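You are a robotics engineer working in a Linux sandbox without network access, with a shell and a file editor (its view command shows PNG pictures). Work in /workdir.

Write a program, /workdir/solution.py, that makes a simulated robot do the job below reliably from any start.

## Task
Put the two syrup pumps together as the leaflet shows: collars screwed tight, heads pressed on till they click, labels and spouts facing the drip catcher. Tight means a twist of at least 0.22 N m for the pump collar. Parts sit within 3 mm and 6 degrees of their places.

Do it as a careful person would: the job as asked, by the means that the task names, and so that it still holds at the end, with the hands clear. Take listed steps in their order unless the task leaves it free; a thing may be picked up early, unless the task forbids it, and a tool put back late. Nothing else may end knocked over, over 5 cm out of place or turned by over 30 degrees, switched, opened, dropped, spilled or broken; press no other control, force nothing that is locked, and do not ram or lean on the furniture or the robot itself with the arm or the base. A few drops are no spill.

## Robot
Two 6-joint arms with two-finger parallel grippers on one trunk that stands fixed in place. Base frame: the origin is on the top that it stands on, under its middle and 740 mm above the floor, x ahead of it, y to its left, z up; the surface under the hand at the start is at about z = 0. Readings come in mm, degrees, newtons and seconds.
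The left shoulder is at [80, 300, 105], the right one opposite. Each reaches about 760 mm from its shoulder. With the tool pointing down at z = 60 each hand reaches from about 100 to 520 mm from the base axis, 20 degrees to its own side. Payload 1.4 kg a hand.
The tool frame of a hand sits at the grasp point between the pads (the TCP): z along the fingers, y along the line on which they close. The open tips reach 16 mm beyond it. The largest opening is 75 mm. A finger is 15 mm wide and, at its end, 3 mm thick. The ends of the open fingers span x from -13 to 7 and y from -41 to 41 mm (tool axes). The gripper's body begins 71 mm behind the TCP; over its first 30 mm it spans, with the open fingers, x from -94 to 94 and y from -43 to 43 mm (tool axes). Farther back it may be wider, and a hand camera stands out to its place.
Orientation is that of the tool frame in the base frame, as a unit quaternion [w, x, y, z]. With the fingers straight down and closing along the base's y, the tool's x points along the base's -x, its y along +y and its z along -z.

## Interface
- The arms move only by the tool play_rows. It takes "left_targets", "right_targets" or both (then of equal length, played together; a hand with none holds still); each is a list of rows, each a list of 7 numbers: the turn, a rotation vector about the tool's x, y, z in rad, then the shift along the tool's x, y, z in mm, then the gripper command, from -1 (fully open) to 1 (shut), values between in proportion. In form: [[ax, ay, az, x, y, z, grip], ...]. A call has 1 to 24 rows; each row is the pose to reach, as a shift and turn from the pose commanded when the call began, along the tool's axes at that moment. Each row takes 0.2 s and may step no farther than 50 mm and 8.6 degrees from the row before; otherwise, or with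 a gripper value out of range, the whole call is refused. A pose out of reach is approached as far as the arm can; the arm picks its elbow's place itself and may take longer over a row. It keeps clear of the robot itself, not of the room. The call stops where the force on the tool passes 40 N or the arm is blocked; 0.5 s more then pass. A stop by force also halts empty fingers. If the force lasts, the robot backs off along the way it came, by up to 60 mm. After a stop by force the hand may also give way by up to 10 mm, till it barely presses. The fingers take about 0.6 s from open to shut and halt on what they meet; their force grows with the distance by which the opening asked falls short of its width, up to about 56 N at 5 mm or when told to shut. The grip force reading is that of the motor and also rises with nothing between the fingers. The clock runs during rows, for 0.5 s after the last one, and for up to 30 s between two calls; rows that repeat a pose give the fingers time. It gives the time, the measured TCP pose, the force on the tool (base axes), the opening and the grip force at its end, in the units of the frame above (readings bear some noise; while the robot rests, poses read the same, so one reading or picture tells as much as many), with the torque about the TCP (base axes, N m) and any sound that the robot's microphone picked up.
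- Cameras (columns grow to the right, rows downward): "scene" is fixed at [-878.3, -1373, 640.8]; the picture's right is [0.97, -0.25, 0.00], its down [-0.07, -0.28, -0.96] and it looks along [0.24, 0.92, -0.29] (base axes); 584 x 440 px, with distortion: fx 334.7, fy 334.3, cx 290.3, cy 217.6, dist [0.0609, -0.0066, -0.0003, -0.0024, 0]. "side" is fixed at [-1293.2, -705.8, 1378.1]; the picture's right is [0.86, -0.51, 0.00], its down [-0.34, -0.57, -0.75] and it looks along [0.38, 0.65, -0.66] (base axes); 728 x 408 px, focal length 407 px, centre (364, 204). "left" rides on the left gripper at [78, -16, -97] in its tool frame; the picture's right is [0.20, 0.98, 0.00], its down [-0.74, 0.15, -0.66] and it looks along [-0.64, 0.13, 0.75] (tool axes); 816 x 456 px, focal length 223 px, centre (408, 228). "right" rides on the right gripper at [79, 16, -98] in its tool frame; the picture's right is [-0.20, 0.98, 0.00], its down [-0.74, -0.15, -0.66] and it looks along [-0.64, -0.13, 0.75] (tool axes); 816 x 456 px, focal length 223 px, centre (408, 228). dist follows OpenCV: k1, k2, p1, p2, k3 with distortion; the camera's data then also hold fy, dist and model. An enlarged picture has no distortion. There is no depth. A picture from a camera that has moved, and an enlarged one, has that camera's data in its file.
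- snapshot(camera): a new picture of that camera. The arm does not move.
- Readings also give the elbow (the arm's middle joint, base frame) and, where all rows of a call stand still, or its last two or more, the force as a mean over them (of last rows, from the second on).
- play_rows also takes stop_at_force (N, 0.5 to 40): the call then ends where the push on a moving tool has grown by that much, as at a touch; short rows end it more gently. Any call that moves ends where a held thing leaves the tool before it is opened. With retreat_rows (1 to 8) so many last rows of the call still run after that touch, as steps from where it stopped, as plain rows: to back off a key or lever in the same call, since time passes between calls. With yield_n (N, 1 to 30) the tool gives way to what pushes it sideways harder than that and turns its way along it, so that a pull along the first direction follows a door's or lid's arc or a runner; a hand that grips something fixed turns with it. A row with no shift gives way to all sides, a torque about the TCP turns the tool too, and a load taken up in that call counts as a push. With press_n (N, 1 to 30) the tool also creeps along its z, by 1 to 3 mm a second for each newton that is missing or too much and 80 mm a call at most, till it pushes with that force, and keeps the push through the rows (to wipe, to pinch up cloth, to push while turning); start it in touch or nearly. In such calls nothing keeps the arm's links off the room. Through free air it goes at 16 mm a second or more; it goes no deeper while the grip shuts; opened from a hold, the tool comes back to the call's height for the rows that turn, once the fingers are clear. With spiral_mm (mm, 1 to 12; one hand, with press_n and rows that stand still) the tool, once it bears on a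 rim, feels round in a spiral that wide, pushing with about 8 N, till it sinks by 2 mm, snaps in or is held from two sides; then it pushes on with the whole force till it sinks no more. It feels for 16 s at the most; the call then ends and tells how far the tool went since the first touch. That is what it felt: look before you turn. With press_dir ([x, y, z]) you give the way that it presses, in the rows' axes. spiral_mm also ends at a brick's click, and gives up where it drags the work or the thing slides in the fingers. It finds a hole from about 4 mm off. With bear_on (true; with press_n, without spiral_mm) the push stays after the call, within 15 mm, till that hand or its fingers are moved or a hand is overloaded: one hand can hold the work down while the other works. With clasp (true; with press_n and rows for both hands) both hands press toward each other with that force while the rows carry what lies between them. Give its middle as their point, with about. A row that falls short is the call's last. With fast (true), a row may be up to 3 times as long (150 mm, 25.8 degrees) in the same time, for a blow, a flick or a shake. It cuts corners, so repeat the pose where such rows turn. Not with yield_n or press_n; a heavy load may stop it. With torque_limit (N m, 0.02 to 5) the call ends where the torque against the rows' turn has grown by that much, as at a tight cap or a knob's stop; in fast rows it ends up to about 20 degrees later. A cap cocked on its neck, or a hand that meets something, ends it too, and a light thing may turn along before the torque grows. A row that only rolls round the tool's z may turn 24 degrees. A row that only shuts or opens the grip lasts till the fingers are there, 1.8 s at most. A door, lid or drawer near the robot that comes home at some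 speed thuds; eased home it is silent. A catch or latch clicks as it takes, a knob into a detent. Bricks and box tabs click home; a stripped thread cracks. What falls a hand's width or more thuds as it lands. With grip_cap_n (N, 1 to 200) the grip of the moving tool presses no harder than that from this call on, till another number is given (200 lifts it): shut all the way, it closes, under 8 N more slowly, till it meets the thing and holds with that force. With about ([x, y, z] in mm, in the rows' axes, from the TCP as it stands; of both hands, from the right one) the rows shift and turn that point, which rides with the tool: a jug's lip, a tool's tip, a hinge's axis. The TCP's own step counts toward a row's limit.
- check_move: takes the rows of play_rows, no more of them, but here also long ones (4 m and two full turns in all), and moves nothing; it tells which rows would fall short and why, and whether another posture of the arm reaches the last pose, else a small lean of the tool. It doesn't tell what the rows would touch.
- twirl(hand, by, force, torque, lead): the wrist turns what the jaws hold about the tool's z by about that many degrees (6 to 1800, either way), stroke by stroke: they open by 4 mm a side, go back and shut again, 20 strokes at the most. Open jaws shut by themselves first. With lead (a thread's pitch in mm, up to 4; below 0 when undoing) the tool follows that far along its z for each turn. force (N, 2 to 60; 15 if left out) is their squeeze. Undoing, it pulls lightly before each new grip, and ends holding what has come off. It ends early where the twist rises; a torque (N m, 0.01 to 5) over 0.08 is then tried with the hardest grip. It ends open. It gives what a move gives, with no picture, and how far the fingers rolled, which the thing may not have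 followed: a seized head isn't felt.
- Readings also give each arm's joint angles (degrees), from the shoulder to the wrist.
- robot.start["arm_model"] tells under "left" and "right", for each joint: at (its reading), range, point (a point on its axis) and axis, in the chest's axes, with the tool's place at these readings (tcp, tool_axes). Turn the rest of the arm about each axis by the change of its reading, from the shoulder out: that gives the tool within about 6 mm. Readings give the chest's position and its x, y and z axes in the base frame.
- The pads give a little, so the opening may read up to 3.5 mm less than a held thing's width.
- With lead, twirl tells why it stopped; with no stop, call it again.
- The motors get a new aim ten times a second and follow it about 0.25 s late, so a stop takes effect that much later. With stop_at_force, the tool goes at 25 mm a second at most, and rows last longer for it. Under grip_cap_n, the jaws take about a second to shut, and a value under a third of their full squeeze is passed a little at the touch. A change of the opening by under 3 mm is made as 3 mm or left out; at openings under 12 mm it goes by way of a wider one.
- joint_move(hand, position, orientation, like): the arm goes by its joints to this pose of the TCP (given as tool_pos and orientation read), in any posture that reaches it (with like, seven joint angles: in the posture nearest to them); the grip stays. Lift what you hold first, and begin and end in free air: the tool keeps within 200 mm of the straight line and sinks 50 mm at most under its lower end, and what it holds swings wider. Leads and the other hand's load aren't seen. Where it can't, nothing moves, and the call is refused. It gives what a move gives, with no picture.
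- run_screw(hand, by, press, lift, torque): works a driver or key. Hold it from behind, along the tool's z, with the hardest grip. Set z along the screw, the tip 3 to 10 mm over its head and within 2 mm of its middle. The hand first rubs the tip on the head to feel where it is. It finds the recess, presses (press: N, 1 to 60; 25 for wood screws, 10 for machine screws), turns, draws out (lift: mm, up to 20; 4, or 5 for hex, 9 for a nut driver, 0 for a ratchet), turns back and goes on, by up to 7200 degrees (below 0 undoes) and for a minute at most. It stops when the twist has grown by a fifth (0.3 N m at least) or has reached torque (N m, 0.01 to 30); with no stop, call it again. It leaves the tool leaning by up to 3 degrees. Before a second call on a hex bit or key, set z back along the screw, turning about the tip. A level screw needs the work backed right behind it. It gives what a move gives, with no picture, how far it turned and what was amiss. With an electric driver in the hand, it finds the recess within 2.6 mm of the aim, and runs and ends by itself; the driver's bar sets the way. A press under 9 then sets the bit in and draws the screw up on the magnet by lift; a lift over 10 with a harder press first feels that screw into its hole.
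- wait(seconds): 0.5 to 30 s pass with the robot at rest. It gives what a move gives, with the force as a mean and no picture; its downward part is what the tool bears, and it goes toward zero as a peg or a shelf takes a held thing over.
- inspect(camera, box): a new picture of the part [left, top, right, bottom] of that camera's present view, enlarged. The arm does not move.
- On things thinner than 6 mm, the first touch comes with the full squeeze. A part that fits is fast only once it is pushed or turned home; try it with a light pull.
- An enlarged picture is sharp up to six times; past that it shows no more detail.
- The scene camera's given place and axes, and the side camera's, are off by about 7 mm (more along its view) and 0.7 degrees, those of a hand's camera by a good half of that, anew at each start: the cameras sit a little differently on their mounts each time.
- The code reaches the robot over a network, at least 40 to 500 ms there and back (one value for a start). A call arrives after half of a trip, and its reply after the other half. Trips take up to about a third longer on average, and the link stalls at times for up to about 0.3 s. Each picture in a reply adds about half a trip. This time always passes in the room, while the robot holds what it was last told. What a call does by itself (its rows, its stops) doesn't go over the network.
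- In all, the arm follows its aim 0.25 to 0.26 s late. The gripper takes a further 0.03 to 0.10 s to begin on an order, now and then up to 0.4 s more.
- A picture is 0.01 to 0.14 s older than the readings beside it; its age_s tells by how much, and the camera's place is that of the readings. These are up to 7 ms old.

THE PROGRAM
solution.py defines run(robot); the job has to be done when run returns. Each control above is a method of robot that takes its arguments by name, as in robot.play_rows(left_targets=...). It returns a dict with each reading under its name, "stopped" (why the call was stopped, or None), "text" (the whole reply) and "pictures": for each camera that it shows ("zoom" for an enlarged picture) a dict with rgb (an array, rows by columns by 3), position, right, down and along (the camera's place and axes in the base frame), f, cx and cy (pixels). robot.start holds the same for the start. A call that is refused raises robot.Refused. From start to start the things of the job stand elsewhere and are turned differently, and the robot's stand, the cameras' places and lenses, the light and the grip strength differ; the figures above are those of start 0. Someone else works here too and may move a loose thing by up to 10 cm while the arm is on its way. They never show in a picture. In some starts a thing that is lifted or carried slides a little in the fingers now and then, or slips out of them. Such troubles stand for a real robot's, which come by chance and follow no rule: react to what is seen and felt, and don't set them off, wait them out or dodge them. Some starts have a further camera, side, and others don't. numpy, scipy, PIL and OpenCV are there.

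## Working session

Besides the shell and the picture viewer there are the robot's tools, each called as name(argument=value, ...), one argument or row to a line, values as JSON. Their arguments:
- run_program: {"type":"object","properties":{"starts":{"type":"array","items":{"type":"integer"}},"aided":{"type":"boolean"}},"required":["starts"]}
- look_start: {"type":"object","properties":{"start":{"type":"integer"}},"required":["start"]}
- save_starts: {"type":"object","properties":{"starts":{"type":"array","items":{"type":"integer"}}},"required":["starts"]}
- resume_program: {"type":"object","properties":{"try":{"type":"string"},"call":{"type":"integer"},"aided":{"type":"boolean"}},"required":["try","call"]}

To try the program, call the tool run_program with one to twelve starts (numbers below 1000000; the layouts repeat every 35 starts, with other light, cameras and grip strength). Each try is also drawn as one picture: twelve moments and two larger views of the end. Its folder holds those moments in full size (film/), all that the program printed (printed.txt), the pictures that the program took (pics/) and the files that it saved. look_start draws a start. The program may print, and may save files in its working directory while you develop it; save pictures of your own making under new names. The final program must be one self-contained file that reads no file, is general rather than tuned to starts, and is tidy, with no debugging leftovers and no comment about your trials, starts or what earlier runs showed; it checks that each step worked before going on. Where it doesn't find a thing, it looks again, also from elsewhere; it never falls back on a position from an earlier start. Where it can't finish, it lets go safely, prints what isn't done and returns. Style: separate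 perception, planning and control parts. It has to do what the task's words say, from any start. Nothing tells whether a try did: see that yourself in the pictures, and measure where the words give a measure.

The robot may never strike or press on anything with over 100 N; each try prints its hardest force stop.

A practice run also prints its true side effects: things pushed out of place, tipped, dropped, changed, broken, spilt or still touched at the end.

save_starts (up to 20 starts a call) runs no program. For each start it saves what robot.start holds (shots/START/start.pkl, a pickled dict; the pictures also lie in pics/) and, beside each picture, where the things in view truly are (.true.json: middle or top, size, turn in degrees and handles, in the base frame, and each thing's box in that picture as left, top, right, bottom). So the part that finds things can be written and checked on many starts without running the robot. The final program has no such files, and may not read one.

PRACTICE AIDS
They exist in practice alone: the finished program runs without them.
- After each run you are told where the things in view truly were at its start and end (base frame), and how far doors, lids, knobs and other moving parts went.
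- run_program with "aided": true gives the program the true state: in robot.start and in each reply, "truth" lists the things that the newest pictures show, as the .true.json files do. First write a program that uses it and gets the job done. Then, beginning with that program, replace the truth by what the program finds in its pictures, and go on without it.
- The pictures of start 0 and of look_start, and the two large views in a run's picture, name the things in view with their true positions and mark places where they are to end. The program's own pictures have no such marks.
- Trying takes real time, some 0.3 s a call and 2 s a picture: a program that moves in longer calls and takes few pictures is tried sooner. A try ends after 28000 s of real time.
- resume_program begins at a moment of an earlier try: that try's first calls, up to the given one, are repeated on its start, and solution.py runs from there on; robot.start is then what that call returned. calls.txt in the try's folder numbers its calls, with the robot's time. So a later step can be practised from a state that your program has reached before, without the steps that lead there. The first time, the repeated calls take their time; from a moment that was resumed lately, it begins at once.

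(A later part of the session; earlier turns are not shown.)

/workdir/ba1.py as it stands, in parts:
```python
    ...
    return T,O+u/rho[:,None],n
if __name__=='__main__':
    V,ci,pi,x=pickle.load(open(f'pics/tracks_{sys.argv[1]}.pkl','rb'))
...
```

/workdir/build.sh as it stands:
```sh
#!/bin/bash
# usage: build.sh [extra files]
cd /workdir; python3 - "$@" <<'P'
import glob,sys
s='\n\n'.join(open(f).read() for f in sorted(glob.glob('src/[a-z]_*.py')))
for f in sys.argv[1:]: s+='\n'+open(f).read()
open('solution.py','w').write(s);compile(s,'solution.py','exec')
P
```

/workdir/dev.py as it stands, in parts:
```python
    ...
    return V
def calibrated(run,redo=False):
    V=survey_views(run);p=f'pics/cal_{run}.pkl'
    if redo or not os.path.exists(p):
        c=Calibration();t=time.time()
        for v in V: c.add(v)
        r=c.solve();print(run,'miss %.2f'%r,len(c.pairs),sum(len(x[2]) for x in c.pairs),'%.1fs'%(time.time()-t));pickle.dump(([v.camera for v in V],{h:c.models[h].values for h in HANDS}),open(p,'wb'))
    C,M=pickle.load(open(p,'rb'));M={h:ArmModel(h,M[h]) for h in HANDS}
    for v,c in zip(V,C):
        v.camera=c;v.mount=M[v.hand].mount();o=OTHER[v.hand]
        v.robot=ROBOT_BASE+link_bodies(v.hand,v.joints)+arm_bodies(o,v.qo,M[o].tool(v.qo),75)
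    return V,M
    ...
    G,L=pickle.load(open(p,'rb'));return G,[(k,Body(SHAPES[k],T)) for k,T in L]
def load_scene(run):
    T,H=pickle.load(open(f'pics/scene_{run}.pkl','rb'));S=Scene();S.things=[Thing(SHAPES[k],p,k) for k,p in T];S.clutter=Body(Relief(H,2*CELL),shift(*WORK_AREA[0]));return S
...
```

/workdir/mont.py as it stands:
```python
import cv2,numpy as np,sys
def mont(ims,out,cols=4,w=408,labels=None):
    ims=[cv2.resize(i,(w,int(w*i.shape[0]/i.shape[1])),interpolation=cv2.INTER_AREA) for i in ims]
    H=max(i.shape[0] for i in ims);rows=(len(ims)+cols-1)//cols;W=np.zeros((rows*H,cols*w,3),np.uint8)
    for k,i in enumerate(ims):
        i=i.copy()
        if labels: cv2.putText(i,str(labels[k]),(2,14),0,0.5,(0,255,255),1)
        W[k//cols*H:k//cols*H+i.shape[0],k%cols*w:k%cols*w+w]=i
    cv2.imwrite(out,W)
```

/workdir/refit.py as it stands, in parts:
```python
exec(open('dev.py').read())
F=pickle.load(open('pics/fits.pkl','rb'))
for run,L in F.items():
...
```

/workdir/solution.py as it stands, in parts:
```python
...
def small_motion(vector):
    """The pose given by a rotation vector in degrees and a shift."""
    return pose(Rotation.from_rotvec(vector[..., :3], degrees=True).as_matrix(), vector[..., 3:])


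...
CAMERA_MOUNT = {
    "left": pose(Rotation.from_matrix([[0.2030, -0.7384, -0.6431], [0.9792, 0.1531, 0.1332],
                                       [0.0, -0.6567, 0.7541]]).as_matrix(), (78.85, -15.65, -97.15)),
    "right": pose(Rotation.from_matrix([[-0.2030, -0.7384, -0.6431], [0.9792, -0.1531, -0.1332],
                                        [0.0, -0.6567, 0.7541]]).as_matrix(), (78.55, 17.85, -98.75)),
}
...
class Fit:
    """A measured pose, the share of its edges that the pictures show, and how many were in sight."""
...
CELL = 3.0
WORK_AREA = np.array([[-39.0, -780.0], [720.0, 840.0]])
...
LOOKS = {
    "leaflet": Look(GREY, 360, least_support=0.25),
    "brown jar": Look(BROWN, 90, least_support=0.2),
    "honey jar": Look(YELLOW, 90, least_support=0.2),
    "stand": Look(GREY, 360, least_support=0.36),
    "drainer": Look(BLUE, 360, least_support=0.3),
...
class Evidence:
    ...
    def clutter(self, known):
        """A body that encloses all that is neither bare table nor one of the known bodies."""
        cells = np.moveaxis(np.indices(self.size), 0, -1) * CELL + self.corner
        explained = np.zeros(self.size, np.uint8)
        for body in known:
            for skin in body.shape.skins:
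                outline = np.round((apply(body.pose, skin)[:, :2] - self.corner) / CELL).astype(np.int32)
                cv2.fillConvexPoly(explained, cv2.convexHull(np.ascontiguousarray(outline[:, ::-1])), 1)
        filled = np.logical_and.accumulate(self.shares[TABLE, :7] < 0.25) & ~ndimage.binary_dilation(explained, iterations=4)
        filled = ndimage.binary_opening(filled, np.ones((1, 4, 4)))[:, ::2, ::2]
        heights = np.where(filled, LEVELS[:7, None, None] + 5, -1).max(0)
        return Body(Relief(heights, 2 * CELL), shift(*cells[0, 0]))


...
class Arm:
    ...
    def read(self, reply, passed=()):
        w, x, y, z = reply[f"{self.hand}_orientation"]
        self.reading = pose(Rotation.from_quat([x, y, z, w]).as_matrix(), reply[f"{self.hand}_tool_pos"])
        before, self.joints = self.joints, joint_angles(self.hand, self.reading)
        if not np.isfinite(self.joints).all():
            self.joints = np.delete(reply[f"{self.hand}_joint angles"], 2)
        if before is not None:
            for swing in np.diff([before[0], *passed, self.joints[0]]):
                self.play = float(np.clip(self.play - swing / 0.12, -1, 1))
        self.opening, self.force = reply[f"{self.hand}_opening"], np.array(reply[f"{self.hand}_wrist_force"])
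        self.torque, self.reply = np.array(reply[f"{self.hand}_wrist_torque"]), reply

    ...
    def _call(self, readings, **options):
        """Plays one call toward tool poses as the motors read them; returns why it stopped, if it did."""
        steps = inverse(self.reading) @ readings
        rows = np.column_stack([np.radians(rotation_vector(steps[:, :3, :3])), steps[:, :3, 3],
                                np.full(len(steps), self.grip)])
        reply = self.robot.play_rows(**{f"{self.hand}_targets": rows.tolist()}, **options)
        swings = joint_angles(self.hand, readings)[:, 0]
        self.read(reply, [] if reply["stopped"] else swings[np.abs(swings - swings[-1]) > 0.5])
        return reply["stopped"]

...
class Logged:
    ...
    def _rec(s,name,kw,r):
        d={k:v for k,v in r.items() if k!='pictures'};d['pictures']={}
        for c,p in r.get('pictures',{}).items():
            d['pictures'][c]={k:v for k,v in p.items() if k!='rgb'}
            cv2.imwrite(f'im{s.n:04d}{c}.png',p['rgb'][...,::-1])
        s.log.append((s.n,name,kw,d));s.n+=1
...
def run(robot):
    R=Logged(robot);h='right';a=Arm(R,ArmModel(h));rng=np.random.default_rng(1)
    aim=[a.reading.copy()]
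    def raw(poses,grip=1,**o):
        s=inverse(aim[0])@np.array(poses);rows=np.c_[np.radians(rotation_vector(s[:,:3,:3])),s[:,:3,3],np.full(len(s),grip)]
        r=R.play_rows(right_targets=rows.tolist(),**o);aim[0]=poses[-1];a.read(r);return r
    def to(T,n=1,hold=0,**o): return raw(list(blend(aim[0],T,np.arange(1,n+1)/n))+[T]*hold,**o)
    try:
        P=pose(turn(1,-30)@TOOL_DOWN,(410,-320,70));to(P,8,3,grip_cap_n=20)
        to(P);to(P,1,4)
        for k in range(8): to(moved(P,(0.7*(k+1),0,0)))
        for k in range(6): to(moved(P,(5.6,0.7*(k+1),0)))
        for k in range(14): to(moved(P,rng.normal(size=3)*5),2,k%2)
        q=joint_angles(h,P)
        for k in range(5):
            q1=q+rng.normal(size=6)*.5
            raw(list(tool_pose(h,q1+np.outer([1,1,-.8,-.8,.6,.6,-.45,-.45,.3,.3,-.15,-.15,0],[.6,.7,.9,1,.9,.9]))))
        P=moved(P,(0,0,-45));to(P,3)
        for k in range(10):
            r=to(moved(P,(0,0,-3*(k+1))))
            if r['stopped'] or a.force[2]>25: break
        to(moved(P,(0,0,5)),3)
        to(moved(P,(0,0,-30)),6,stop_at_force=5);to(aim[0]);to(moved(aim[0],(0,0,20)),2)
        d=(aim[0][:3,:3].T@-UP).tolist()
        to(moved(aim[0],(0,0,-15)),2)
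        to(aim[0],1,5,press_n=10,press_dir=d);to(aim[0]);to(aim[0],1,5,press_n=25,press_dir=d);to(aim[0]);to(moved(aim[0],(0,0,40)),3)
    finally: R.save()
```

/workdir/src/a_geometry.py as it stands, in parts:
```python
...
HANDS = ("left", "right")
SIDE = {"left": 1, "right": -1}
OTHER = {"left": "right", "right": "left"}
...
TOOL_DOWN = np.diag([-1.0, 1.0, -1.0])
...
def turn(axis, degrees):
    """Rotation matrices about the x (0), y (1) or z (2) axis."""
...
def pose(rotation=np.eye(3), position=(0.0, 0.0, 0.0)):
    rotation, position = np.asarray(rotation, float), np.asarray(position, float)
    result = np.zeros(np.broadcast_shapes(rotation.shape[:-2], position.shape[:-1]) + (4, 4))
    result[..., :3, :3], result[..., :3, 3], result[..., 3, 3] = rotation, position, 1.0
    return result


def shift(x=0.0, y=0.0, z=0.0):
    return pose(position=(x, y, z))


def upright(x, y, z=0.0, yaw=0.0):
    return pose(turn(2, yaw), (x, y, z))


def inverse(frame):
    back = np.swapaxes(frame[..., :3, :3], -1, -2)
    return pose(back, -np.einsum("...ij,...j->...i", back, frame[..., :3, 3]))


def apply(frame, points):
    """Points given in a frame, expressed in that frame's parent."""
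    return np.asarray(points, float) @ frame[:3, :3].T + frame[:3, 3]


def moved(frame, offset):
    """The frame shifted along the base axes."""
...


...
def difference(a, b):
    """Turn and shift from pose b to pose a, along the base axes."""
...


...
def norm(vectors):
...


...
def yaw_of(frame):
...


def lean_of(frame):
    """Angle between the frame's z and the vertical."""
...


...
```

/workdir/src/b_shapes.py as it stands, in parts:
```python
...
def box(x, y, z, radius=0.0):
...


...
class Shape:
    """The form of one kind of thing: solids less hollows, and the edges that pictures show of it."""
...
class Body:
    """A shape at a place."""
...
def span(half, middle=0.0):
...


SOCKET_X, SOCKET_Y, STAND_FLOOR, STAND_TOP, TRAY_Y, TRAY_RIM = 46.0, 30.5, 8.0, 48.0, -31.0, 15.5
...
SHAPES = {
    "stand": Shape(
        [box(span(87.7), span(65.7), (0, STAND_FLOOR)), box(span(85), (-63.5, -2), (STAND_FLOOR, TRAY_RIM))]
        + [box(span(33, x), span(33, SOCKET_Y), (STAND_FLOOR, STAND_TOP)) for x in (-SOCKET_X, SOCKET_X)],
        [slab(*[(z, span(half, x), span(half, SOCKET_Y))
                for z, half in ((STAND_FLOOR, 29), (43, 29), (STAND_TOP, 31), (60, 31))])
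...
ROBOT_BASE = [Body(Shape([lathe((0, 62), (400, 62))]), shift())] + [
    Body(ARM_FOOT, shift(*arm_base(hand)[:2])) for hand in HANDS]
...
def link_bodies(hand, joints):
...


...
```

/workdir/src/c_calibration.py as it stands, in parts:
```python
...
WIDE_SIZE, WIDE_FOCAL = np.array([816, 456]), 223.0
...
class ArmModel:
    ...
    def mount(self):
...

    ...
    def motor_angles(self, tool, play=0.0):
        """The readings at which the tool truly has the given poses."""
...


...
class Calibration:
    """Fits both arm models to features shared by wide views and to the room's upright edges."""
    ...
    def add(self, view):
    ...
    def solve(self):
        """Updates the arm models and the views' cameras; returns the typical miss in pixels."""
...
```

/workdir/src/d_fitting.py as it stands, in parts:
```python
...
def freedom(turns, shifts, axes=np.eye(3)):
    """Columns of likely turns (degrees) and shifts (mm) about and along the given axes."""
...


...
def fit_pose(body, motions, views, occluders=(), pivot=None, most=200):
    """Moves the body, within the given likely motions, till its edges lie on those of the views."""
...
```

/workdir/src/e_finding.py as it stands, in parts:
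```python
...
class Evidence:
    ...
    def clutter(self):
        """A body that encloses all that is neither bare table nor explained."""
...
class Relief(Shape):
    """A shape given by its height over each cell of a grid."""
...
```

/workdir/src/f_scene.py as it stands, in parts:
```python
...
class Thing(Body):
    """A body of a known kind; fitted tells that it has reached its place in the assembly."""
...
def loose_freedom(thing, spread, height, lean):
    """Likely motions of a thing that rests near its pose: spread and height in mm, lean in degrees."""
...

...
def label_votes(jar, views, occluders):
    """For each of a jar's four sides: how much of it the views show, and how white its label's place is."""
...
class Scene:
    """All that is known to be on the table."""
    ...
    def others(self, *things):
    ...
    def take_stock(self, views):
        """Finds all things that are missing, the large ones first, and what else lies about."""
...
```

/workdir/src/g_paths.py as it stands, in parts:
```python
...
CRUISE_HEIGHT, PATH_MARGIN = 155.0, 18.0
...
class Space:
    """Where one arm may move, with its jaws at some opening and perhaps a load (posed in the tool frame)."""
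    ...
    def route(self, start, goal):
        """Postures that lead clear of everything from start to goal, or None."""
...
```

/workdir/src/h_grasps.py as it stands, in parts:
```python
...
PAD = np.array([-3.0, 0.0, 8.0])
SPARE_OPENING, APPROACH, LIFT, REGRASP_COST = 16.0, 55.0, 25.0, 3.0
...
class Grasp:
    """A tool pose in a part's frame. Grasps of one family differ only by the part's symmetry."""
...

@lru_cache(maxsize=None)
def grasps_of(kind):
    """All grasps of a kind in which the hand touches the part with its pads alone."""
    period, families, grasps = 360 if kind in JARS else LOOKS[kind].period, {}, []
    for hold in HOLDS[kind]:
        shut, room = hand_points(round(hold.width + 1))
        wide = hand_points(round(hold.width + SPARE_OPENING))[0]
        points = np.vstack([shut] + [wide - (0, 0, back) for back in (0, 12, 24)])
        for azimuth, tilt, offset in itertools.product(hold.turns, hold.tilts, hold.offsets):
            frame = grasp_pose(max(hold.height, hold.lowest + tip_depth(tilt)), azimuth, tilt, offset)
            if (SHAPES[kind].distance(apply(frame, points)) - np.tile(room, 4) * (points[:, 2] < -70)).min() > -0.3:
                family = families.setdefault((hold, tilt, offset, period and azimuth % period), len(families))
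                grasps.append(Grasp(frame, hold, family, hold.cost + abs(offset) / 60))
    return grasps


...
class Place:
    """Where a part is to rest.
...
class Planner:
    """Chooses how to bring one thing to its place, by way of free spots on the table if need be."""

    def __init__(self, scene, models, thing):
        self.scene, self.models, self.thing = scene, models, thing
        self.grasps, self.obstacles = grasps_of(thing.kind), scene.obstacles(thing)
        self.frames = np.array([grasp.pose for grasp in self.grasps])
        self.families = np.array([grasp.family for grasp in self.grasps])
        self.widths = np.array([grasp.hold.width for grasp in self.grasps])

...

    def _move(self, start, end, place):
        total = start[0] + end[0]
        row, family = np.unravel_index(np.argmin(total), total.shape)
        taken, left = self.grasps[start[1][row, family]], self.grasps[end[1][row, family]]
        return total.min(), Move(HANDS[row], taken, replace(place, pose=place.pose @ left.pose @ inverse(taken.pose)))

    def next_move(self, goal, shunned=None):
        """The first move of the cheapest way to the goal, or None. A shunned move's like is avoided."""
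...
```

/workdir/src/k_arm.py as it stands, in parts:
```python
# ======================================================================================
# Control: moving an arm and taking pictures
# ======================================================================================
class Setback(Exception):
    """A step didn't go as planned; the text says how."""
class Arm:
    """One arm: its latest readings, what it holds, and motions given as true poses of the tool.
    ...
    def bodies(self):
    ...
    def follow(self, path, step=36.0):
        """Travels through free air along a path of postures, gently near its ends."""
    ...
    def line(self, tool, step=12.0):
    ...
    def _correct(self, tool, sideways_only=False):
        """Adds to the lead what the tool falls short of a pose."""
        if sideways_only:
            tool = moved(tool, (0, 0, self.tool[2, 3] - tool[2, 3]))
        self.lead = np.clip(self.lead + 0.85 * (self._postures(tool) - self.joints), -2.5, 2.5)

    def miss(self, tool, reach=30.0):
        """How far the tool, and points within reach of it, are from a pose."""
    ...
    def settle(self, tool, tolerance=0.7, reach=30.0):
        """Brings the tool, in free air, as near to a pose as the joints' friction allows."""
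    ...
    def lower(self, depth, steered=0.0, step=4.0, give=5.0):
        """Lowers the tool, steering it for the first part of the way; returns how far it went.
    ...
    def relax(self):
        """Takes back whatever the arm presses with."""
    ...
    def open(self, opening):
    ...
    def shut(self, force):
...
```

```bash
cd /workdir && python3 - <<'E'
import re
p='src/h_grasps.py';s=open(p).read()
s=s.replace('''    def __init__(self, scene, models, thing):
        self.scene, self.models, self.thing = scene, models, thing
        self.grasps, self.obstacles = grasps_of(thing.kind), scene.obstacles(thing)
''','''    def __init__(self, scene, models, thing, grasps=None):
        self.scene, self.models, self.thing = scene, models, thing
        self.grasps, self.obstacles = grasps or grasps_of(thing.kind), scene.obstacles(thing)
''')
s=s.replace('''    period, families, grasps = 360 if kind in JARS else LOOKS[kind].period, {}, []
''','''    period, families, grasps = symmetry(kind), {}, []
''')
s=s.replace('''@lru_cache(maxsize=None)
def grasps_of(kind):''','''def symmetry(kind):
    """The turn about its z after which a part serves alike; 0 if any turn will do."""
    return 360 if kind in JARS else LOOKS[kind].period


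def alike_grasps(kind, grasp):
    return [replace(grasp, pose=pose(turn(2, angle)) @ grasp.pose) for angle in np.arange(0, 360, symmetry(kind) or 7.5)]


@lru_cache(maxsize=None)
def grasps_of(kind):''')
s=s.replace('''    def _move(self, start, end, place):''','''    def best_tool(self, place, hand):
        """Of the planner's grasps, the tool pose that suits a place best, or None."""
        costs = self.costs(place, hand)
        return place.pose @ self.frames[np.argmin(costs)] if np.isfinite(costs).any() else None

    def _move(self, start, end, place):''')
open(p,'w').write(s)
E
cat > src/l_rig.py <<'E'
# ======================================================================================
# Control: both arms among the things
# ======================================================================================

SURVEY_POSTURES = np.array([[20, -25, 127, 35, 37, 86], [16, -9, 110, 59, 50, 110], [-6, 23, 29, 79, 112, 111],
                            [-81, 3, 98, 76, 48, 109], [-54, -20, 87, 77, 101, -101], [3, -11, 109, 79, 133, -101],
                            [53, -2, 94, 75, 134, -96], [19, -11, 112, 73, 135, -102]], float)
PARKED = np.array([-50.0, -35.0, 70.0, 60.0, 90.0, 0.0])
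UNSEEN = Body(Shape([box((420, 900), span(900), (0, 285))]), shift())


class Rig:
    """The two arms and the scene: travelling clear of things, and measuring where things are."""

    def __init__(self, robot):
        self.calibration, self.scene = Calibration(), Scene()
        self.models = self.calibration.models
        self.arms = {hand: Arm(robot, self.models[hand]) for hand in HANDS}

    def space(self, arm):
        obstacles = self.scene.obstacles(arm.held) + self.arms[OTHER[arm.hand]].bodies()
        if not self.scene.things:
            return Space(arm.model, obstacles + [UNSEEN], arm.opening, floor=CRUISE_HEIGHT)
        if arm.held is None:
            return Space(arm.model, obstacles, arm.opening)
        return Space(arm.model, obstacles, arm.opening, Body(arm.held.shape, arm.load), keep_level=arm.held.kind in JARS)

    def travel(self, arm, joints):
        path = self.space(arm).route(arm.joints, joints) if np.isfinite(joints).all() else None
        if path is None:
            raise Setback(f"there is no clear way for the {arm.hand} arm")
        arm.follow(path)

    def travel_to(self, arm, tool):
        self.travel(arm, arm.model.motor_angles(tool))

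    def park(self, arm):
        if np.abs(arm.joints - PARKED).max() > 5:
            self.travel(arm, PARKED)

    def free_arm(self, hand):
        """The arm of a hand, once the other one is out of its way."""
        self.park(self.arms[OTHER[hand]])
        return self.arms[hand]

    def view(self, arm, box=None):
        view = arm.view(box)
        view.robot = ROBOT_BASE + link_bodies(arm.hand, arm.joints) + self.arms[OTHER[arm.hand]].bodies()
        return view

    def close_up(self, arm, bodies, pad=8.0):
        """An enlarged picture of the bodies, as far as the camera has them in view."""
        points = np.vstack([apply(body.pose, body.shape.surface) for body in bodies])
        local = apply(inverse(arm.tool @ arm.model.mount()), points)
        depth = np.maximum(local[:, 2:], 20.0)
        pixels, room = local[:, :2] / depth * WIDE_FOCAL + WIDE_SIZE / 2, pad / depth * WIDE_FOCAL
        low, high = (np.clip(side, 0, WIDE_SIZE) for side in ((pixels - room).min(0), (pixels + room).max(0)))
        size = WIDE_SIZE * max(((high - low) / WIDE_SIZE).max(), 1 / 6)
        corner = np.clip((low + high - size) / 2, 0, WIDE_SIZE - size)
        return self.view(arm, np.round([*corner, *corner + size]))

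    def survey(self):
        """Looks over the table with both hands, calibrates the arms by it and finds the things."""
        for hand, arm in self.arms.items():
            arm.line(pose(turn(1, -25) @ TOOL_DOWN, (340, 300 * SIDE[hand], 235)), 30.0)
        for arm in self.arms.values():
            for posture in SURVEY_POSTURES:
                self.travel(arm, posture)
                self.calibration.add(self.view(arm))
            self.park(arm)
        self.calibration.solve()
        self.scene.take_stock(self.calibration.views)

    def measure(self, arm, thing, spread=3.0, height=0.8, lean=0.3, views=None):
        """Measures anew where a resting thing is; returns how well the pictures bear that out."""
        views = views or [self.close_up(arm, [thing], 5 + 2 * spread)]
        fit = fit_pose(thing, loose_freedom(thing, spread, height, lean), views, self.scene.others(thing))
        note('measure', thing, fit, views, self.scene.others(thing))
        support = fit.support / LOOKS[thing.kind].support * (fit.seen > 20)
        if support > 0.6:
            thing.pose = fit.pose
        return support

    def measure_held(self, arm, views=None):
        """Measures how the held thing sits between the fingers."""
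        thing = arm.held
        views = views or [self.close_up(arm, [thing], 12.0)]
        for looseness in (1.0, 4.0):
            motions = freedom([1.0, 2.5 * looseness, 1.0], [1.5 * looseness, 0.6, 1.5 * looseness], arm.tool[:3, :3])
            fit = fit_pose(thing, motions, views, self.scene.others(thing), apply(arm.tool, PAD))
            note('held', thing, fit, views, self.scene.others(thing), arm.tool)
            if fit.support > 0.75 * LOOKS[thing.kind].support:
                thing.pose, arm.load = fit.pose, inverse(arm.tool) @ fit.pose
                return
E
cat > src/m_skills.py <<'E'
# ======================================================================================
# Control: picking, placing and fitting
# ======================================================================================

SQUEEZE = {"catcher": 25, "brown jar": 40, "honey jar": 40, "barrel": 25, "spring": 12, "plunger": 25, "collar": 25, "head": 30}


def pick(rig, thing, move):
    """Takes a thing with the grasp of a move and lifts it."""
    arm, width = rig.free_arm(move.hand), move.grasp.hold.width
    arm.open(width + SPARE_OPENING)
    rig.travel_to(arm, thing.pose @ move.grasp.pose @ shift(z=-APPROACH))
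    lean = 2.0 if thing.kind in ("barrel", "plunger") else 0.3
    if rig.measure(arm, thing, 3.0, lean=lean) < 0.6:
        raise Setback(f"the {thing.kind} isn't where it was")
    arm.settle(thing.pose @ move.grasp.pose @ shift(z=-APPROACH / 2), 1.5)
    rig.measure(arm, thing, 1.0, lean=lean)
    tool = thing.pose @ move.grasp.pose
    arm.line(tool, 8.0)
    arm.settle(tool)
    arm.shut(SQUEEZE[thing.kind])
    note('gripped %s %.1f of %.1f miss %.1f' % (thing.kind, arm.opening, width, arm.miss(tool)))
    if not -4.5 < arm.opening - width < 2.5:
        raise Setback(f"the fingers missed the {thing.kind}")
    arm.held, arm.load = thing, inverse(arm.tool) @ thing.pose
    arm.line(moved(arm.tool, (0, 0, LIFT)), 8.0)
    rig.measure_held(arm)
    return arm


def carry(rig, arm, hold, place):
    """Brings the held thing over a place; returns the pose that the thing is to have there."""
    thing = arm.held
    grasps = alike_grasps(thing.kind, Grasp(inverse(arm.load), hold, 0, 0.0))
    tool = Planner(rig.scene, rig.models, thing, grasps).best_tool(place, arm.hand)
    if tool is None:
        raise Setback(f"the {thing.kind} can't be put down as it is held")
    rig.travel_to(arm, moved(tool, (0, 0, place.rise)))
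    return tool @ arm.load


def let_go(arm, spare):
    arm.relax()
    arm.open(arm.opening + 2 + spare)
    arm.line(arm.tool @ shift(z=-APPROACH), 12.0)


def set_down(rig, arm, hold, place):
    goal = carry(rig, arm, hold, place)
    rig.measure_held(arm)
    arm.settle(moved(goal, (0, 0, 6)) @ inverse(arm.load), 1.5)
    gone = arm.lower(8.0, give=2.5, step=3.0)
    note('set down gone %.1f' % gone)
    thing = arm.held
    let_go(arm, place.spare)
    thing.pose = goal
    rig.measure(arm, thing, 3.0, lean=2.0 if thing.kind == "barrel" else 0.3)


def bring(rig, thing, goal):
    """Brings a thing over its place in the assembly; returns the arm and the pose that the thing is to have."""
    for _ in range(4):
        move = Planner(rig.scene, rig.models, thing).next_move(goal)
        if move is None:
            break
        note('move %s %s tilt %.0f final %s' % (thing.kind, move.hand, lean_of(move.grasp.pose @ pose(TOOL_DOWN)), move.place.final))
        arm = pick(rig, thing, move)
        if move.place.final:
            return arm, carry(rig, arm, move.grasp.hold, goal)
        set_down(rig, arm, move.grasp.hold, move.place)
    raise Setback(f"there is no way to bring the {thing.kind} to its place")
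E
cat > devlog.py <<'E'

# ---------------------------------------------------------------- dev only
import pickle as _pk, time as _tm, traceback as _tb, base64 as _b64
np.set_printoptions(precision=1,suppress=True,linewidth=170)
_R=[None];_N=[]
class Logged:
    def __init__(s,robot,n=0):
        s._r=robot;s.start=robot.start;s.Refused=robot.Refused;s.log=[];s.n=n;s._rec('start',{},robot.start);_R[0]=s
    def _rec(s,name,kw,r):
        d={k:v for k,v in r.items() if k!='pictures'};d['pictures']={}
        for c,p in r.get('pictures',{}).items():
            d['pictures'][c]={k:v for k,v in p.items() if k!='rgb'}
            cv2.imwrite(f'im{s.n:04d}{c}.png',p['rgb'][...,::-1])
        s.log.append((s.n,name,kw,d));s.n+=1;s.last=r
        for l in r.get('text','').split('\n'):
            if any(w in l.lower() for w in('sound','click','thud','crack','heard','microphone')): note('SOUND '+l[:150])
    def __getattr__(s,name):
        def call(**kw):
            r=getattr(s._r,name)(**kw);s._rec(name,kw,r);return r
        return call
    def save(s): _pk.dump(s.log,open('log.pkl','wb'));_pk.dump(_N,open('fits.pkl','wb'))
def _vd(v):
    n=[e[0] for e in _R[0].log if e[3]['pictures']][-1] if not hasattr(v,'n') else v.n
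    return dict(n=n,hand=v.hand,focal=v.focal,centre=v.centre,joints=v.joints,play=v.play,opening=v.opening,camera=v.camera,mount=v.mount)
_view=Arm.view
def _numbered(self,box=None):
    v=_view(self,box);v.n=_R[0].n-1;return v
Arm.view=_numbered
def note(text,thing=None,fit=None,views=(),others=(),axes=None):
    R=_R[0]
    if R is None: return
    if fit is not None:
        d=difference(pose(fit.pose[:3,:3],apply(fit.pose,thing.shape.middle)),pose(thing.pose[:3,:3],thing.middle))
        if axes is not None: d=np.r_[d[:3]@axes[:3,:3],d[3:]@axes[:3,:3]]
        _N.append(dict(text=text,kind=thing.kind,before=thing.pose.copy(),pose=fit.pose,support=fit.support,views=[_vd(v) for v in views],others=[(o.kind,o.pose.copy()) for o in others if hasattr(o,'kind')]))
        text='#%d %s %s s%.2f n%d d%s at %s'%(len(_N)-1,text,thing.kind,fit.support,fit.seen,d,fit.pose[:3,3])
    open('notes.txt','a').write('%d t%.0f %s\n'%(R.n-1,R.log[-1][3].get('time',0),text))
def checkpoint(rig,name,extra=None):
    S=rig.scene
    st=dict(n=_R[0].n-1,models={h:m.values for h,m in rig.models.items()},things=[(t.kind,t.pose,t.fitted) for t in S.things],heights=np.int8(S.clutter.shape.heights),extent=S.extent,
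        arms={h:dict(grip=a.grip,play=a.play,aim=a.aim,lead=a.lead,load=a.load,held=S.things.index(a.held) if a.held else None) for h,a in rig.arms.items()},extra=extra,name=name)
    _pk.dump(st,open(f'state_{name}.pkl','wb'));note('CHECKPOINT '+name);_R[0].save()
def restore(rig,st):
    S=rig.scene
    for h,v in st['models'].items(): rig.models[h].values=v
    S.things=[Thing(SHAPES[k],p,k,f) for k,p,f in st['things']];S.clutter=Body(Relief(np.float64(st['heights']),2*CELL),shift(*WORK_AREA[0]));S.extent=st['extent']
    for h,d in st['arms'].items():
        a=rig.arms[h];a.grip,a.play,a.aim,a.lead,a.load=d['grip'],d['play'],d['aim'],d['lead'],d['load'];a.held=None if d['held'] is None else S.things[d['held']]
def truth_of(name):
    return [t for t in _R[0].last.get('truth',[]) if name in t['name']]
E
cat > exp4.py <<'E'
def label_turn(votes):
    scores=np.minimum(votes[:,0],1.5)*(votes[:,1]/(votes[:,0]+1e-6)-0.45);o=np.argsort(-scores)
    return o[0],scores[o[0]]-scores[o[1]]
def nearest(rig,kind,goal): return min([t for t in rig.scene.of(kind) if not t.fitted],key=lambda t:norm(t.middle-goal[:3,3]))
def level(f): return upright(*f[:3,3],yaw_of(f))
def put(rig,kind,seat,offset,entry,drop,rise,spare=SPARE_OPENING):
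    g0=level(seat.pose@offset);thing=nearest(rig,kind,g0)
    arm,goal=bring(rig,thing,Place(g0,drop,rise,True,spare));spin=inverse(g0)@goal
    for z in (rise,entry+4):
        arm.settle(moved(goal,(0,0,z))@inverse(arm.load),1.0)
        rig.view(arm)
        rig.measure_held(arm)
        rig.measure(arm,seat,1.5,0.8,0.3 if seat.kind!='plunger' else 2.0)
        goal=level(seat.pose@offset)@spin
    arm.settle(moved(goal,(0,0,entry+3))@inverse(arm.load),0.5,60)
    h=thing.pose[2,3]-goal[2,3];note('over %s %s'%(kind,difference(thing.pose,goal)))
    gone=arm.lower(h-drop+(3 if drop==0 else 0),steered=5,step=4.0)
    note('lowered %s %s F %s'%(kind,difference(thing.pose,goal),arm.force))
    rig.view(arm);rig.measure_held(arm)
    let_go(arm,spare);thing.pose=goal;thing.fitted=True;rig.view(arm)
    return arm,thing
def run(robot):
    R=Logged(robot);rig=Rig(R);S=rig.scene
    try:
        rig.survey()
        for jar in S.of(*JARS):
            k,m=label_turn(label_votes(jar,rig.calibration.views,S.others(jar)));jar.pose=jar.pose@pose(turn(2,90*k));note('label %d %.2f'%(k,m))
        checkpoint(rig,'survey');stand=S.of('stand')[0]
        arm,c=put(rig,'catcher',stand,shift(0,TRAY_Y-19,TRAY_RIM),0,0,25,9)
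        c.pose=c.pose@shift(z=-3);rig.measure(arm,c,2,3,5);checkpoint(rig,'catcher')
        seats=[]
        for k,x in zip(JARS,(-SOCKET_X,SOCKET_X)):
            arm,t=put(rig,k,stand,shift(x,SOCKET_Y,STAND_FLOOR),40,0,55);rig.measure(arm,t,2,2);seats.append(t)
        checkpoint(rig,'jars');jars=list(seats)
        for i in (0,1):
            arm,t=put(rig,'barrel',seats[i],shift(z=16),118,6,130);rig.measure(arm,t,1,2);seats[i]=t
        checkpoint(rig,'barrels')
        for i in (0,1):
            arm,t=put(rig,'spring',seats[i],shift(z=65),68,56,80);S.things.remove(t)
        checkpoint(rig,'springs')
        for i in (0,1):
            arm,t=put(rig,'plunger',seats[i],shift(z=95),38,0,50);rig.measure(arm,t,1,8,2);seats[i]=t
        checkpoint(rig,'plungers')
    except Exception as e:
        note(_tb.format_exc());print(repr(e)[:200])
    finally: R.save()
E
./build.sh devlog.py exp4.py && echo ok
```

```text
ok
```

```bash
cd /workdir && cat > mock.py <<'E'
"""usage: mock.py run  -- runs solution.py against an ideal robot with a cached scene (no pictures)"""
import sys,os,pickle,time,numpy as np
run_name=sys.argv[1]
D={};exec(open('dev.py').read(),D)
V,M=D['calibrated'](run_name);SC=D['load_scene'](run_name);start=pickle.load(open(f'runs/{run_name}/log.pkl','rb'))[0][3]
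G={'__name__':'solution'};import types;mod=types.ModuleType('solution');sys.modules['solution']=mod;G=mod.__dict__
exec(compile(open('solution.py').read(),'solution.py','exec'),G);globals().update({k:v for k,v in G.items() if not k.startswith('__')})
os.makedirs(f'/tmp/mock/{run_name}',exist_ok=True);os.chdir(f'/tmp/mock/{run_name}');os.system('rm -f *')
class Robot:
    class Refused(Exception): pass
    def __init__(s):
        s.T={h:pose(D['unquat'](start[h+'_orientation']),start[h+'_tool_pos']) for h in HANDS};s.o={h:75. for h in HANDS};s.t=0;s.calls=0;s.start=s.reply()
    def reply(s):
        r=dict(stopped=None,text='',time=s.t,pictures={})
        for h in HANDS:
            q=Rotation.from_matrix(s.T[h][:3,:3]).as_quat();r.update({h+'_orientation':q[[3,0,1,2]],h+'_tool_pos':s.T[h][:3,3],h+'_opening':s.o[h],h+'_wrist_force':[0,0,0],h+'_wrist_torque':[0,0,0]})
        return r
    def play_rows(s,**kw):
        for h in HANDS:
            if h+'_targets' in kw:
                rows=np.array(kw[h+'_targets']);assert 1<=len(rows)<=24 and np.isfinite(rows).all()
                P=np.concatenate([[s.T[h]],s.T[h]@small_motion(np.c_[np.degrees(rows[:,:3]),rows[:,3:6]])]);d=difference(P[1:],P[:-1])
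                assert norm(d[:,:3]).max()<8.6 and norm(d[:,3:]).max()<50
                s.T[h]=P[-1];s.t+=0.2*len(rows)+0.9;s.calls+=1
                s.o[h]=(1-rows[-1,6])*37.5 if rows[-1,6]<1 else (s.o[h]-16 if 'grip_cap_n' in kw else s.o[h])
        return s.reply()
    def snapshot(s,camera,key=None):
        C=s.T[camera]@CAMERA_MOUNT[camera];r=s.reply();s.t+=2
        r['pictures'][key or camera]=dict(rgb=np.zeros((4,4,3),np.uint8),right=C[:3,0],down=C[:3,1],along=C[:3,2],position=C[:3,3],f=223,cx=408,cy=228);return r
    def inspect(s,camera,box): return s.snapshot(camera,'zoom')
G['fit_pose']=lambda body,*a,**k:Fit(body.pose,0.9,100)
def stock(self,views):
    self.things=[Thing(SHAPES[t.kind],t.pose,t.kind) for t in SC.things];self.clutter=Body(Relief(SC.clutter.shape.heights,2*CELL),SC.clutter.pose);self.extent=SC.extent
def solve(self):
    for h in HANDS: self.models[h].values=M[h].values
    return 0.3
G['Scene'].take_stock=stock;G['Calibration'].add=lambda s,v:None;G['Calibration'].solve=solve
G['label_votes']=lambda *a:np.array([[1,1],[1,0],[1,0],[1,0.]])
r=Robot();t=time.time();G['run'](r);print(run_name,'sim %.0f s, %d calls, cpu %.0f s'%(r.t,r.calls,time.time()-t))
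E
export OMP_NUM_THREADS=1; (timeout 550 python3 mock.py 008_start0 & timeout 550 python3 mock.py 008_start9; wait); grep -v '#' /tmp/mock/008_start0/notes.txt | tail -40 | cut -c1-150
```

```text
Setback('there is no clear way for the left arm')
008_start9 sim 194 s, 56 calls, cpu 3 s
008_start0 sim 767 s, 297 calls, cpu 9 s
68 t159 CHECKPOINT catcher
68 t159 move brown jar left tilt 20 final False
75 t174 gripped brown jar 56.0 of 56.0 miss 0.0
83 t188 set down gone 8.0
87 t192 move brown jar right tilt 30 final True
95 t214 gripped brown jar 56.0 of 56.0 miss 0.0
111 t241 over brown jar [-0.  0. -0.  0. -0. 43.]
123 t255 lowered brown jar [-0.  0. -0.  0. -0. -3.] F [0 0 0]
130 t265 move honey jar right tilt 50 final True
137 t279 gripped honey jar 32.2 of 32.2 miss 0.0
149 t302 over honey jar [-0.   0.   0.  -0.   0.  42.9]
161 t316 lowered honey jar [-0.  0.  0. -0. -0. -3.] F [0 0 0]
168 t326 CHECKPOINT jars
168 t326 move barrel left tilt 90 final True
177 t351 gripped barrel 32.4 of 32.4 miss 0.0
190 t377 over barrel [ -0.   -0.    0.    0.    0.  120.9]
219 t409 lowered barrel [-0.  -0.  -0.  -0.1  0.   6. ] F [0 0 0]
226 t419 move barrel right tilt 85 final True
234 t440 gripped barrel 32.4 of 32.4 miss 0.0
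247 t466 over barrel [ -0.    0.    0.   -0.    0.  120.9]
276 t498 lowered barrel [-0.   0.   0.  -0.1 -0.   6. ] F [0 0 0]
283 t509 CHECKPOINT barrels
283 t509 move spring left tilt 30 final True
291 t530 gripped spring 14.0 of 14.0 miss 0.0
303 t551 over spring [ 0.  -0.  -0.   0.  -0.  70.9]
307 t556 lowered spring [ 0. -0. -0. -0.  0. 56.] F [0 0 0]
313 t564 move spring right tilt 40 final True
321 t585 gripped spring 14.0 of 14.0 miss 0.0
334 t613 over spring [-0.   0.   0.  -0.   0.  70.9]
338 t617 lowered spring [-0.  0.  0. -0.  0. 56.] F [0 0 0]
344 t625 CHECKPOINT springs
344 t625 move plunger right tilt 50 final True
357 t649 gripped plunger 8.0 of 8.0 miss 0.3
375 t679 over plunger [ 0.  -0.  -0.2  1.  -0.9 41. ]
386 t692 lowered plunger [ 0.   0.  -0.2  1.1 -0.9 -3. ] F [0 0 0]
393 t702 move plunger right tilt 50 final True
403 t720 gripped plunger 8.0 of 8.0 miss 0.6
415 t743 over plunger [-0.   0.  -0.   0.  -0.  40.9]
426 t755 lowered plunger [-0.   0.   0.  -0.1  0.  -3. ] F [0 0 0]
433 t765 CHECKPOINT plungers
```

```bash
cd /workdir && sed -i 's/0.85 \* (self._postures(tool) - self.joints)/0.85 * (self._postures(tool) - self._postures(self.tool))/' src/k_arm.py && ./build.sh devlog.py exp4.py && grep -v '^[0-9]* t[0-9]* #' /tmp/mock/008_start9/notes.txt | tail -22 | cut -c1-150; export OMP_NUM_THREADS=1; for r in 1 4 5 8 13 17; do echo 008_start$r; done | xargs -P2 -n1 python3 mock.py
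```

```text
88 t192 Traceback (most recent call last):
  File "solution.py", line 1901, in run
    arm,t=put(rig,k,stand,shift(x,SOCKET_Y,STAND_FLOOR),40,0,55);rig.measure(arm,t,2,2);seats.append(t)
          ~~~^^^^^^^^^^^^^^^^^^^^^^^^^^^^^^^^^^^^^^^^^^^^^^^^^^^
  File "solution.py", line 1876, in put
    arm,goal=bring(rig,thing,Place(g0,drop,rise,True,spare));spin=inverse(g0)@goal
             ~~~~~^^^^^^^^^^^^^^^^^^^^^^^^^^^^^^^^^^^^^^^^^^
  File "solution.py", line 1815, in bring
    set_down(rig, arm, move.grasp.hold, move.place)
    ~~~~~~~~^^^^^^^^^^^^^^^^^^^^^^^^^^^^^^^^^^^^^^^
  File "solution.py", line 1794, in set_down
    goal = carry(rig, arm, hold, place)
  File "solution.py", line 1783, in carry
    rig.travel_to(arm, moved(tool, (0, 0, place.rise)))
    ~~~~~~~~~~~~~^^^^^^^^^^^^^^^^^^^^^^^^^^^^^^^^^^^^^^
  File "solution.py", line 1684, in travel_to
    self.travel(arm, arm.model.motor_angles(tool))
    ~~~~~~~~~~~^^^^^^^^^^^^^^^^^^^^^^^^^^^^^^^^^^^
  File "solution.py", line 1680, in travel
    raise Setback(f"there is no clear way for the {arm.hand} arm")
solution.Setback: there is no clear way for the left arm

Setback('there is no clear way for the left arm')
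008_start4 sim 249 s, 80 calls, cpu 4 s
008_start1 sim 813 s, 340 calls, cpu 10 s
008_start5 sim 720 s, 283 calls, cpu 13 s
008_start8 sim 812 s, 329 calls, cpu 14 s
008_start13 sim 942 s, 409 calls, cpu 15 s
008_start17 sim 789 s, 314 calls, cpu 11 s
```

run_program(
  starts=[0,1,5,17],
  aided=true,
)

```text
start 0: the program ran to its end; ended at 289 s after 227 calls; force stops 0; side effects: none; picture: runs/010_start0/film.png
truly, at the start (base frame, mm): syrup stand middle [319.0, 16.0, 24.0], turned -95.0 degrees; drip catcher middle [195.0, 30.0, 9.0], turned -90.0 degrees; brown sugar jar middle [358.0, 180.0, 67.0], turned 85.0 degrees; pump barrel middle [145.0, 167.0, 11.0], turned -90.0 degrees; pump spring middle [339.0, 267.0, 15.0], turned 7.0 degrees; honey jar middle [545.0, -31.0, 67.0], turned -38.0 degrees; pump barrel middle [187.0, -313.0, 11.0], turned 109.0 degrees; pump plunger middle [290.0, -187.0, 46.0], turned -83.0 degrees; pump collar middle [30.0, 138.0, 16.0], turned 128.0 degrees; pump head middle [270.0, 194.0, 14.0], turned -111.0 degrees; pump collar middle [127.0, 34.0, 16.0], turned -169.0 degrees; pump head middle [404.0, -179.0, 14.0], turned 84.0 degrees; leaflet middle [532.0, 250.0, 133.0], turned -89.0 degrees; parts drainer middle [294.0, -215.0, 24.0], turned -83.0 degrees; parts drainer middle [235.0, 313.0, 24.0], turned -84.0 degrees; rice box cover middle [363.0, -500.0, 18.0], turned -90.0 degrees
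truly, at the end (base frame, mm): syrup stand middle [319.0, 16.0, 24.0], turned -95.0 degrees; drip catcher middle [272.0, 20.0, 21.0], turned -94.0 degrees; brown sugar jar middle [353.0, 59.0, 75.0], turned -95.0 degrees; pump barrel middle [145.0, 167.0, 11.0], turned -90.0 degrees; honey jar middle [345.0, -32.0, 75.0], turned -95.0 degrees; pump barrel middle [187.0, -313.0, 11.0], turned 109.0 degrees; pump spring middle [83.0, -58.0, 15.0], turned -111.0 degrees; pump plunger middle [290.0, -187.0, 46.0], turned -83.0 degrees; pump collar middle [30.0, 138.0, 16.0], turned 128.0 degrees; pump head middle [270.0, 194.0, 14.0], turned -111.0 degrees; pump collar middle [127.0, 34.0, 16.0], turned -169.0 degrees; pump head middle [404.0, -179.0, 14.0], turned 84.0 degrees; parts drainer middle [235.0, 313.0, 24.0], turned -84.0 degrees; leaflet middle [532.0, 250.0, 133.0], turned -89.0 degrees; parts drainer middle [294.0, -215.0, 24.0], turned -83.0 degrees; short divider middle [195.0, -500.0, 24.0], turned -90.0 degrees
Setback('the fingers missed the barrel')

start 1: the program ran to its end; ended at 245 s after 173 calls; force stops 0; side effects: syrup jar honey is still touched; picture: runs/010_start1/film.png
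truly, at the start (base frame, mm): syrup stand middle [500.0, -159.0, 24.0], turned 9.0 degrees; drip catcher middle [287.0, -76.0, 9.0], turned 170.0 degrees; brown sugar jar middle [173.0, 96.0, 67.0], turned -126.0 degrees; pump barrel middle [347.0, 237.0, 14.0], turned 91.0 degrees; pump spring middle [364.0, 24.0, 15.0], turned 170.0 degrees; pump plunger middle [307.0, 218.0, 46.0], turned -85.0 degrees; honey jar middle [483.0, -324.0, 67.0], turned 110.0 degrees; pump barrel middle [188.0, -190.0, 11.0], turned -50.0 degrees; pump spring middle [370.0, -222.0, 15.0], turned -3.0 degrees; pump collar middle [402.0, 312.0, 16.0], turned 72.0 degrees; pump head middle [205.0, 360.0, 14.0], turned 173.0 degrees; pump collar middle [366.0, -309.0, 16.0], turned -176.0 degrees; pump head middle [399.0, 115.0, 14.0], turned 40.0 degrees; parts drainer middle [295.0, -270.0, 24.0], turned -90.0 degrees; parts drainer middle [305.0, 246.0, 24.0], turned -85.0 degrees; leaflet middle [561.0, 181.0, 133.0], turned -86.0 degrees
truly, at the end (base frame, mm): syrup stand middle [500.0, -159.0, 24.0], turned 9.0 degrees; drip catcher middle [507.0, -207.0, 21.0], turned -170.0 degrees; brown sugar jar middle [461.0, -134.0, 97.0], turned 9.0 degrees; pump barrel middle [347.0, 237.0, 14.0], turned 91.0 degrees; pump spring middle [364.0, 24.0, 15.0], turned 170.0 degrees; pump plunger middle [307.0, 218.0, 46.0], turned -85.0 degrees; honey jar middle [481.0, -324.0, 88.0], turned 110.0 degrees; pump barrel middle [188.0, -190.0, 11.0], turned -50.0 degrees; pump collar middle [402.0, 312.0, 16.0], turned 72.0 degrees; pump head middle [205.0, 360.0, 14.0], turned 173.0 degrees; pump collar middle [366.0, -309.0, 16.0], turned -176.0 degrees; pump head middle [399.0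, 115.0, 14.0], turned 40.0 degrees; parts drainer middle [295.0, -270.0, 24.0], turned -90.0 degrees; rice box cover middle [413.0, -550.0, 18.0], turned -90.0 degrees; long divider middle [281.0, -550.0, 24.0], turned -90.0 degrees; short divider middle [245.0, -550.0, 24.0], turned -90.0 degrees
Setback('there is no clear way for the right arm')

start 5: the program ran to its end; ended at 382 s after 217 calls; force stops 0; side effects: none; picture: runs/010_start5/film.png
truly, at the start (base frame, mm): syrup stand middle [371.0, 226.0, 24.0], turned 3.0 degrees; drip catcher middle [140.0, 137.0, 9.0], turned -159.0 degrees; brown sugar jar middle [152.0, 406.0, 67.0], turned -76.0 degrees; pump barrel middle [233.0, 306.0, 11.0], turned -7.0 degrees; pump plunger middle [295.0, 402.0, 46.0], turned -90.0 degrees; honey jar middle [431.0, -92.0, 67.0], turned -11.0 degrees; pump barrel middle [514.0, 30.0, 11.0], turned 88.0 degrees; pump spring middle [355.0, -31.0, 15.0], turned -150.0 degrees; pump plunger middle [295.0, -42.0, 46.0], turned -90.0 degrees; pump collar middle [452.0, 468.0, 16.0], turned 87.0 degrees; pump head middle [162.0, 256.0, 14.0], turned -1.0 degrees; pump collar middle [638.0, 10.0, 16.0], turned 83.0 degrees; pump head middle [144.0, -72.0, 14.0], turned 41.0 degrees; rice box cover middle [413.0, -350.0, 18.0], turned -90.0 degrees; long divider middle [281.0, -350.0, 24.0], turned -90.0 degrees; short divider middle [245.0, -350.0, 24.0], turned -90.0 degrees
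truly, at the end (base frame, mm): syrup stand middle [371.0, 226.0, 24.0], turned 3.0 degrees; drip catcher middle [372.0, 177.0, 21.0], turned -177.0 degrees; brown sugar jar middle [323.0, 254.0, 75.0], turned 3.0 degrees; pump barrel middle [204.0, 284.0, 11.0], turned 156.0 degrees; pump plunger middle [295.0, 402.0, 46.0], turned -90.0 degrees; honey jar middle [415.0, 258.0, 75.0], turned 3.0 degrees; pump barrel middle [514.0, 30.0, 11.0], turned 88.0 degrees; pump plunger middle [295.0, -42.0, 46.0], turned -90.0 degrees; pump collar middle [452.0, 468.0, 16.0], turned 87.0 degrees; pump head middle [162.0, 256.0, 14.0], turned -1.0 degrees; pump collar middle [638.0, 10.0, 16.0], turned 83.0 degrees; pump head middle [144.0, -72.0, 14.0], turned 41.0 degrees; parts drainer middle [295.0, 430.0, 24.0], turned -90.0 degrees; parts drainer middle [295.0, -70.0, 24.0], turned -90.0 degrees; leaflet middle [606.0, 291.0, 133.0], turned -92.0 degrees
Setback('the left arm was stopped: stopped in row 4 (left hand): the held thing left the tool; the commanded pose is now the measured one')

start 17: the program ran to its end; ended at 178 s after 100 calls; force stops 0; side effects: syrup jar sugar is still touched; picture: runs/010_start17/film.png
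truly, at the start (base frame, mm): syrup stand middle [400.0, 190.0, 24.0], turned 90.0 degrees; drip catcher middle [198.0, 171.0, 9.0], turned 15.0 degrees; brown sugar jar middle [419.0, 338.0, 67.0], turned -117.0 degrees; pump barrel middle [372.0, 427.0, 11.0], turned -98.0 degrees; pump spring middle [463.0, 486.0, 15.0], turned -22.0 degrees; pump plunger middle [207.0, 347.0, 46.0], turned -65.0 degrees; honey jar middle [151.0, -116.0, 67.0], turned -22.0 degrees; pump barrel middle [148.0, -6.0, 11.0], turned -134.0 degrees; pump spring middle [443.0, -150.0, 15.0], turned -23.0 degrees; pump plunger middle [277.0, -40.0, 46.0], turned -89.0 degrees; pump collar middle [316.0, 352.0, 16.0], turned -53.0 degrees; pump head middle [320.0, 517.0, 14.0], turned 88.0 degrees; pump collar middle [603.0, 28.0, 16.0], turned 110.0 degrees; pump head middle [520.0, -66.0, 14.0], turned 175.0 degrees; rice box cover middle [413.0, -350.0, 18.0], turned -90.0 degrees; long divider middle [281.0, -350.0, 24.0], turned -90.0 degrees
truly, at the end (base frame, mm): syrup stand middle [400.0, 190.0, 24.0], turned 90.0 degrees; drip catcher middle [450.0, 189.0, 21.0], turned -90.0 degrees; brown sugar jar middle [416.0, 338.0, 89.0], turned -117.0 degrees; pump barrel middle [372.0, 427.0, 11.0], turned -98.0 degrees; honey jar middle [151.0, -116.0, 67.0], turned -22.0 degrees; pump barrel middle [148.0, -6.0, 11.0], turned -134.0 degrees; pump spring middle [443.0, -150.0, 15.0], turned -23.0 degrees; pump plunger middle [277.0, -40.0, 46.0], turned -89.0 degrees; pump collar middle [316.0, 352.0, 16.0], turned -53.0 degrees; pump head middle [320.0, 517.0, 14.0], turned 88.0 degrees; pump collar middle [603.0, 28.0, 16.0], turned 110.0 degrees; pump head middle [520.0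, -66.0, 14.0], turned 175.0 degrees; leaflet middle [604.0, 380.0, 133.0], turned -90.0 degrees; parts drainer middle [195.0, 372.0, 24.0], turned -65.0 degrees; tasting cup middle [786.0, 315.0, 17.0], turned -180.0 degrees; tea strainer middle [790.0, 237.0, 20.0], turned -180.0 degrees
Setback('there is no clear way for the left arm')
```

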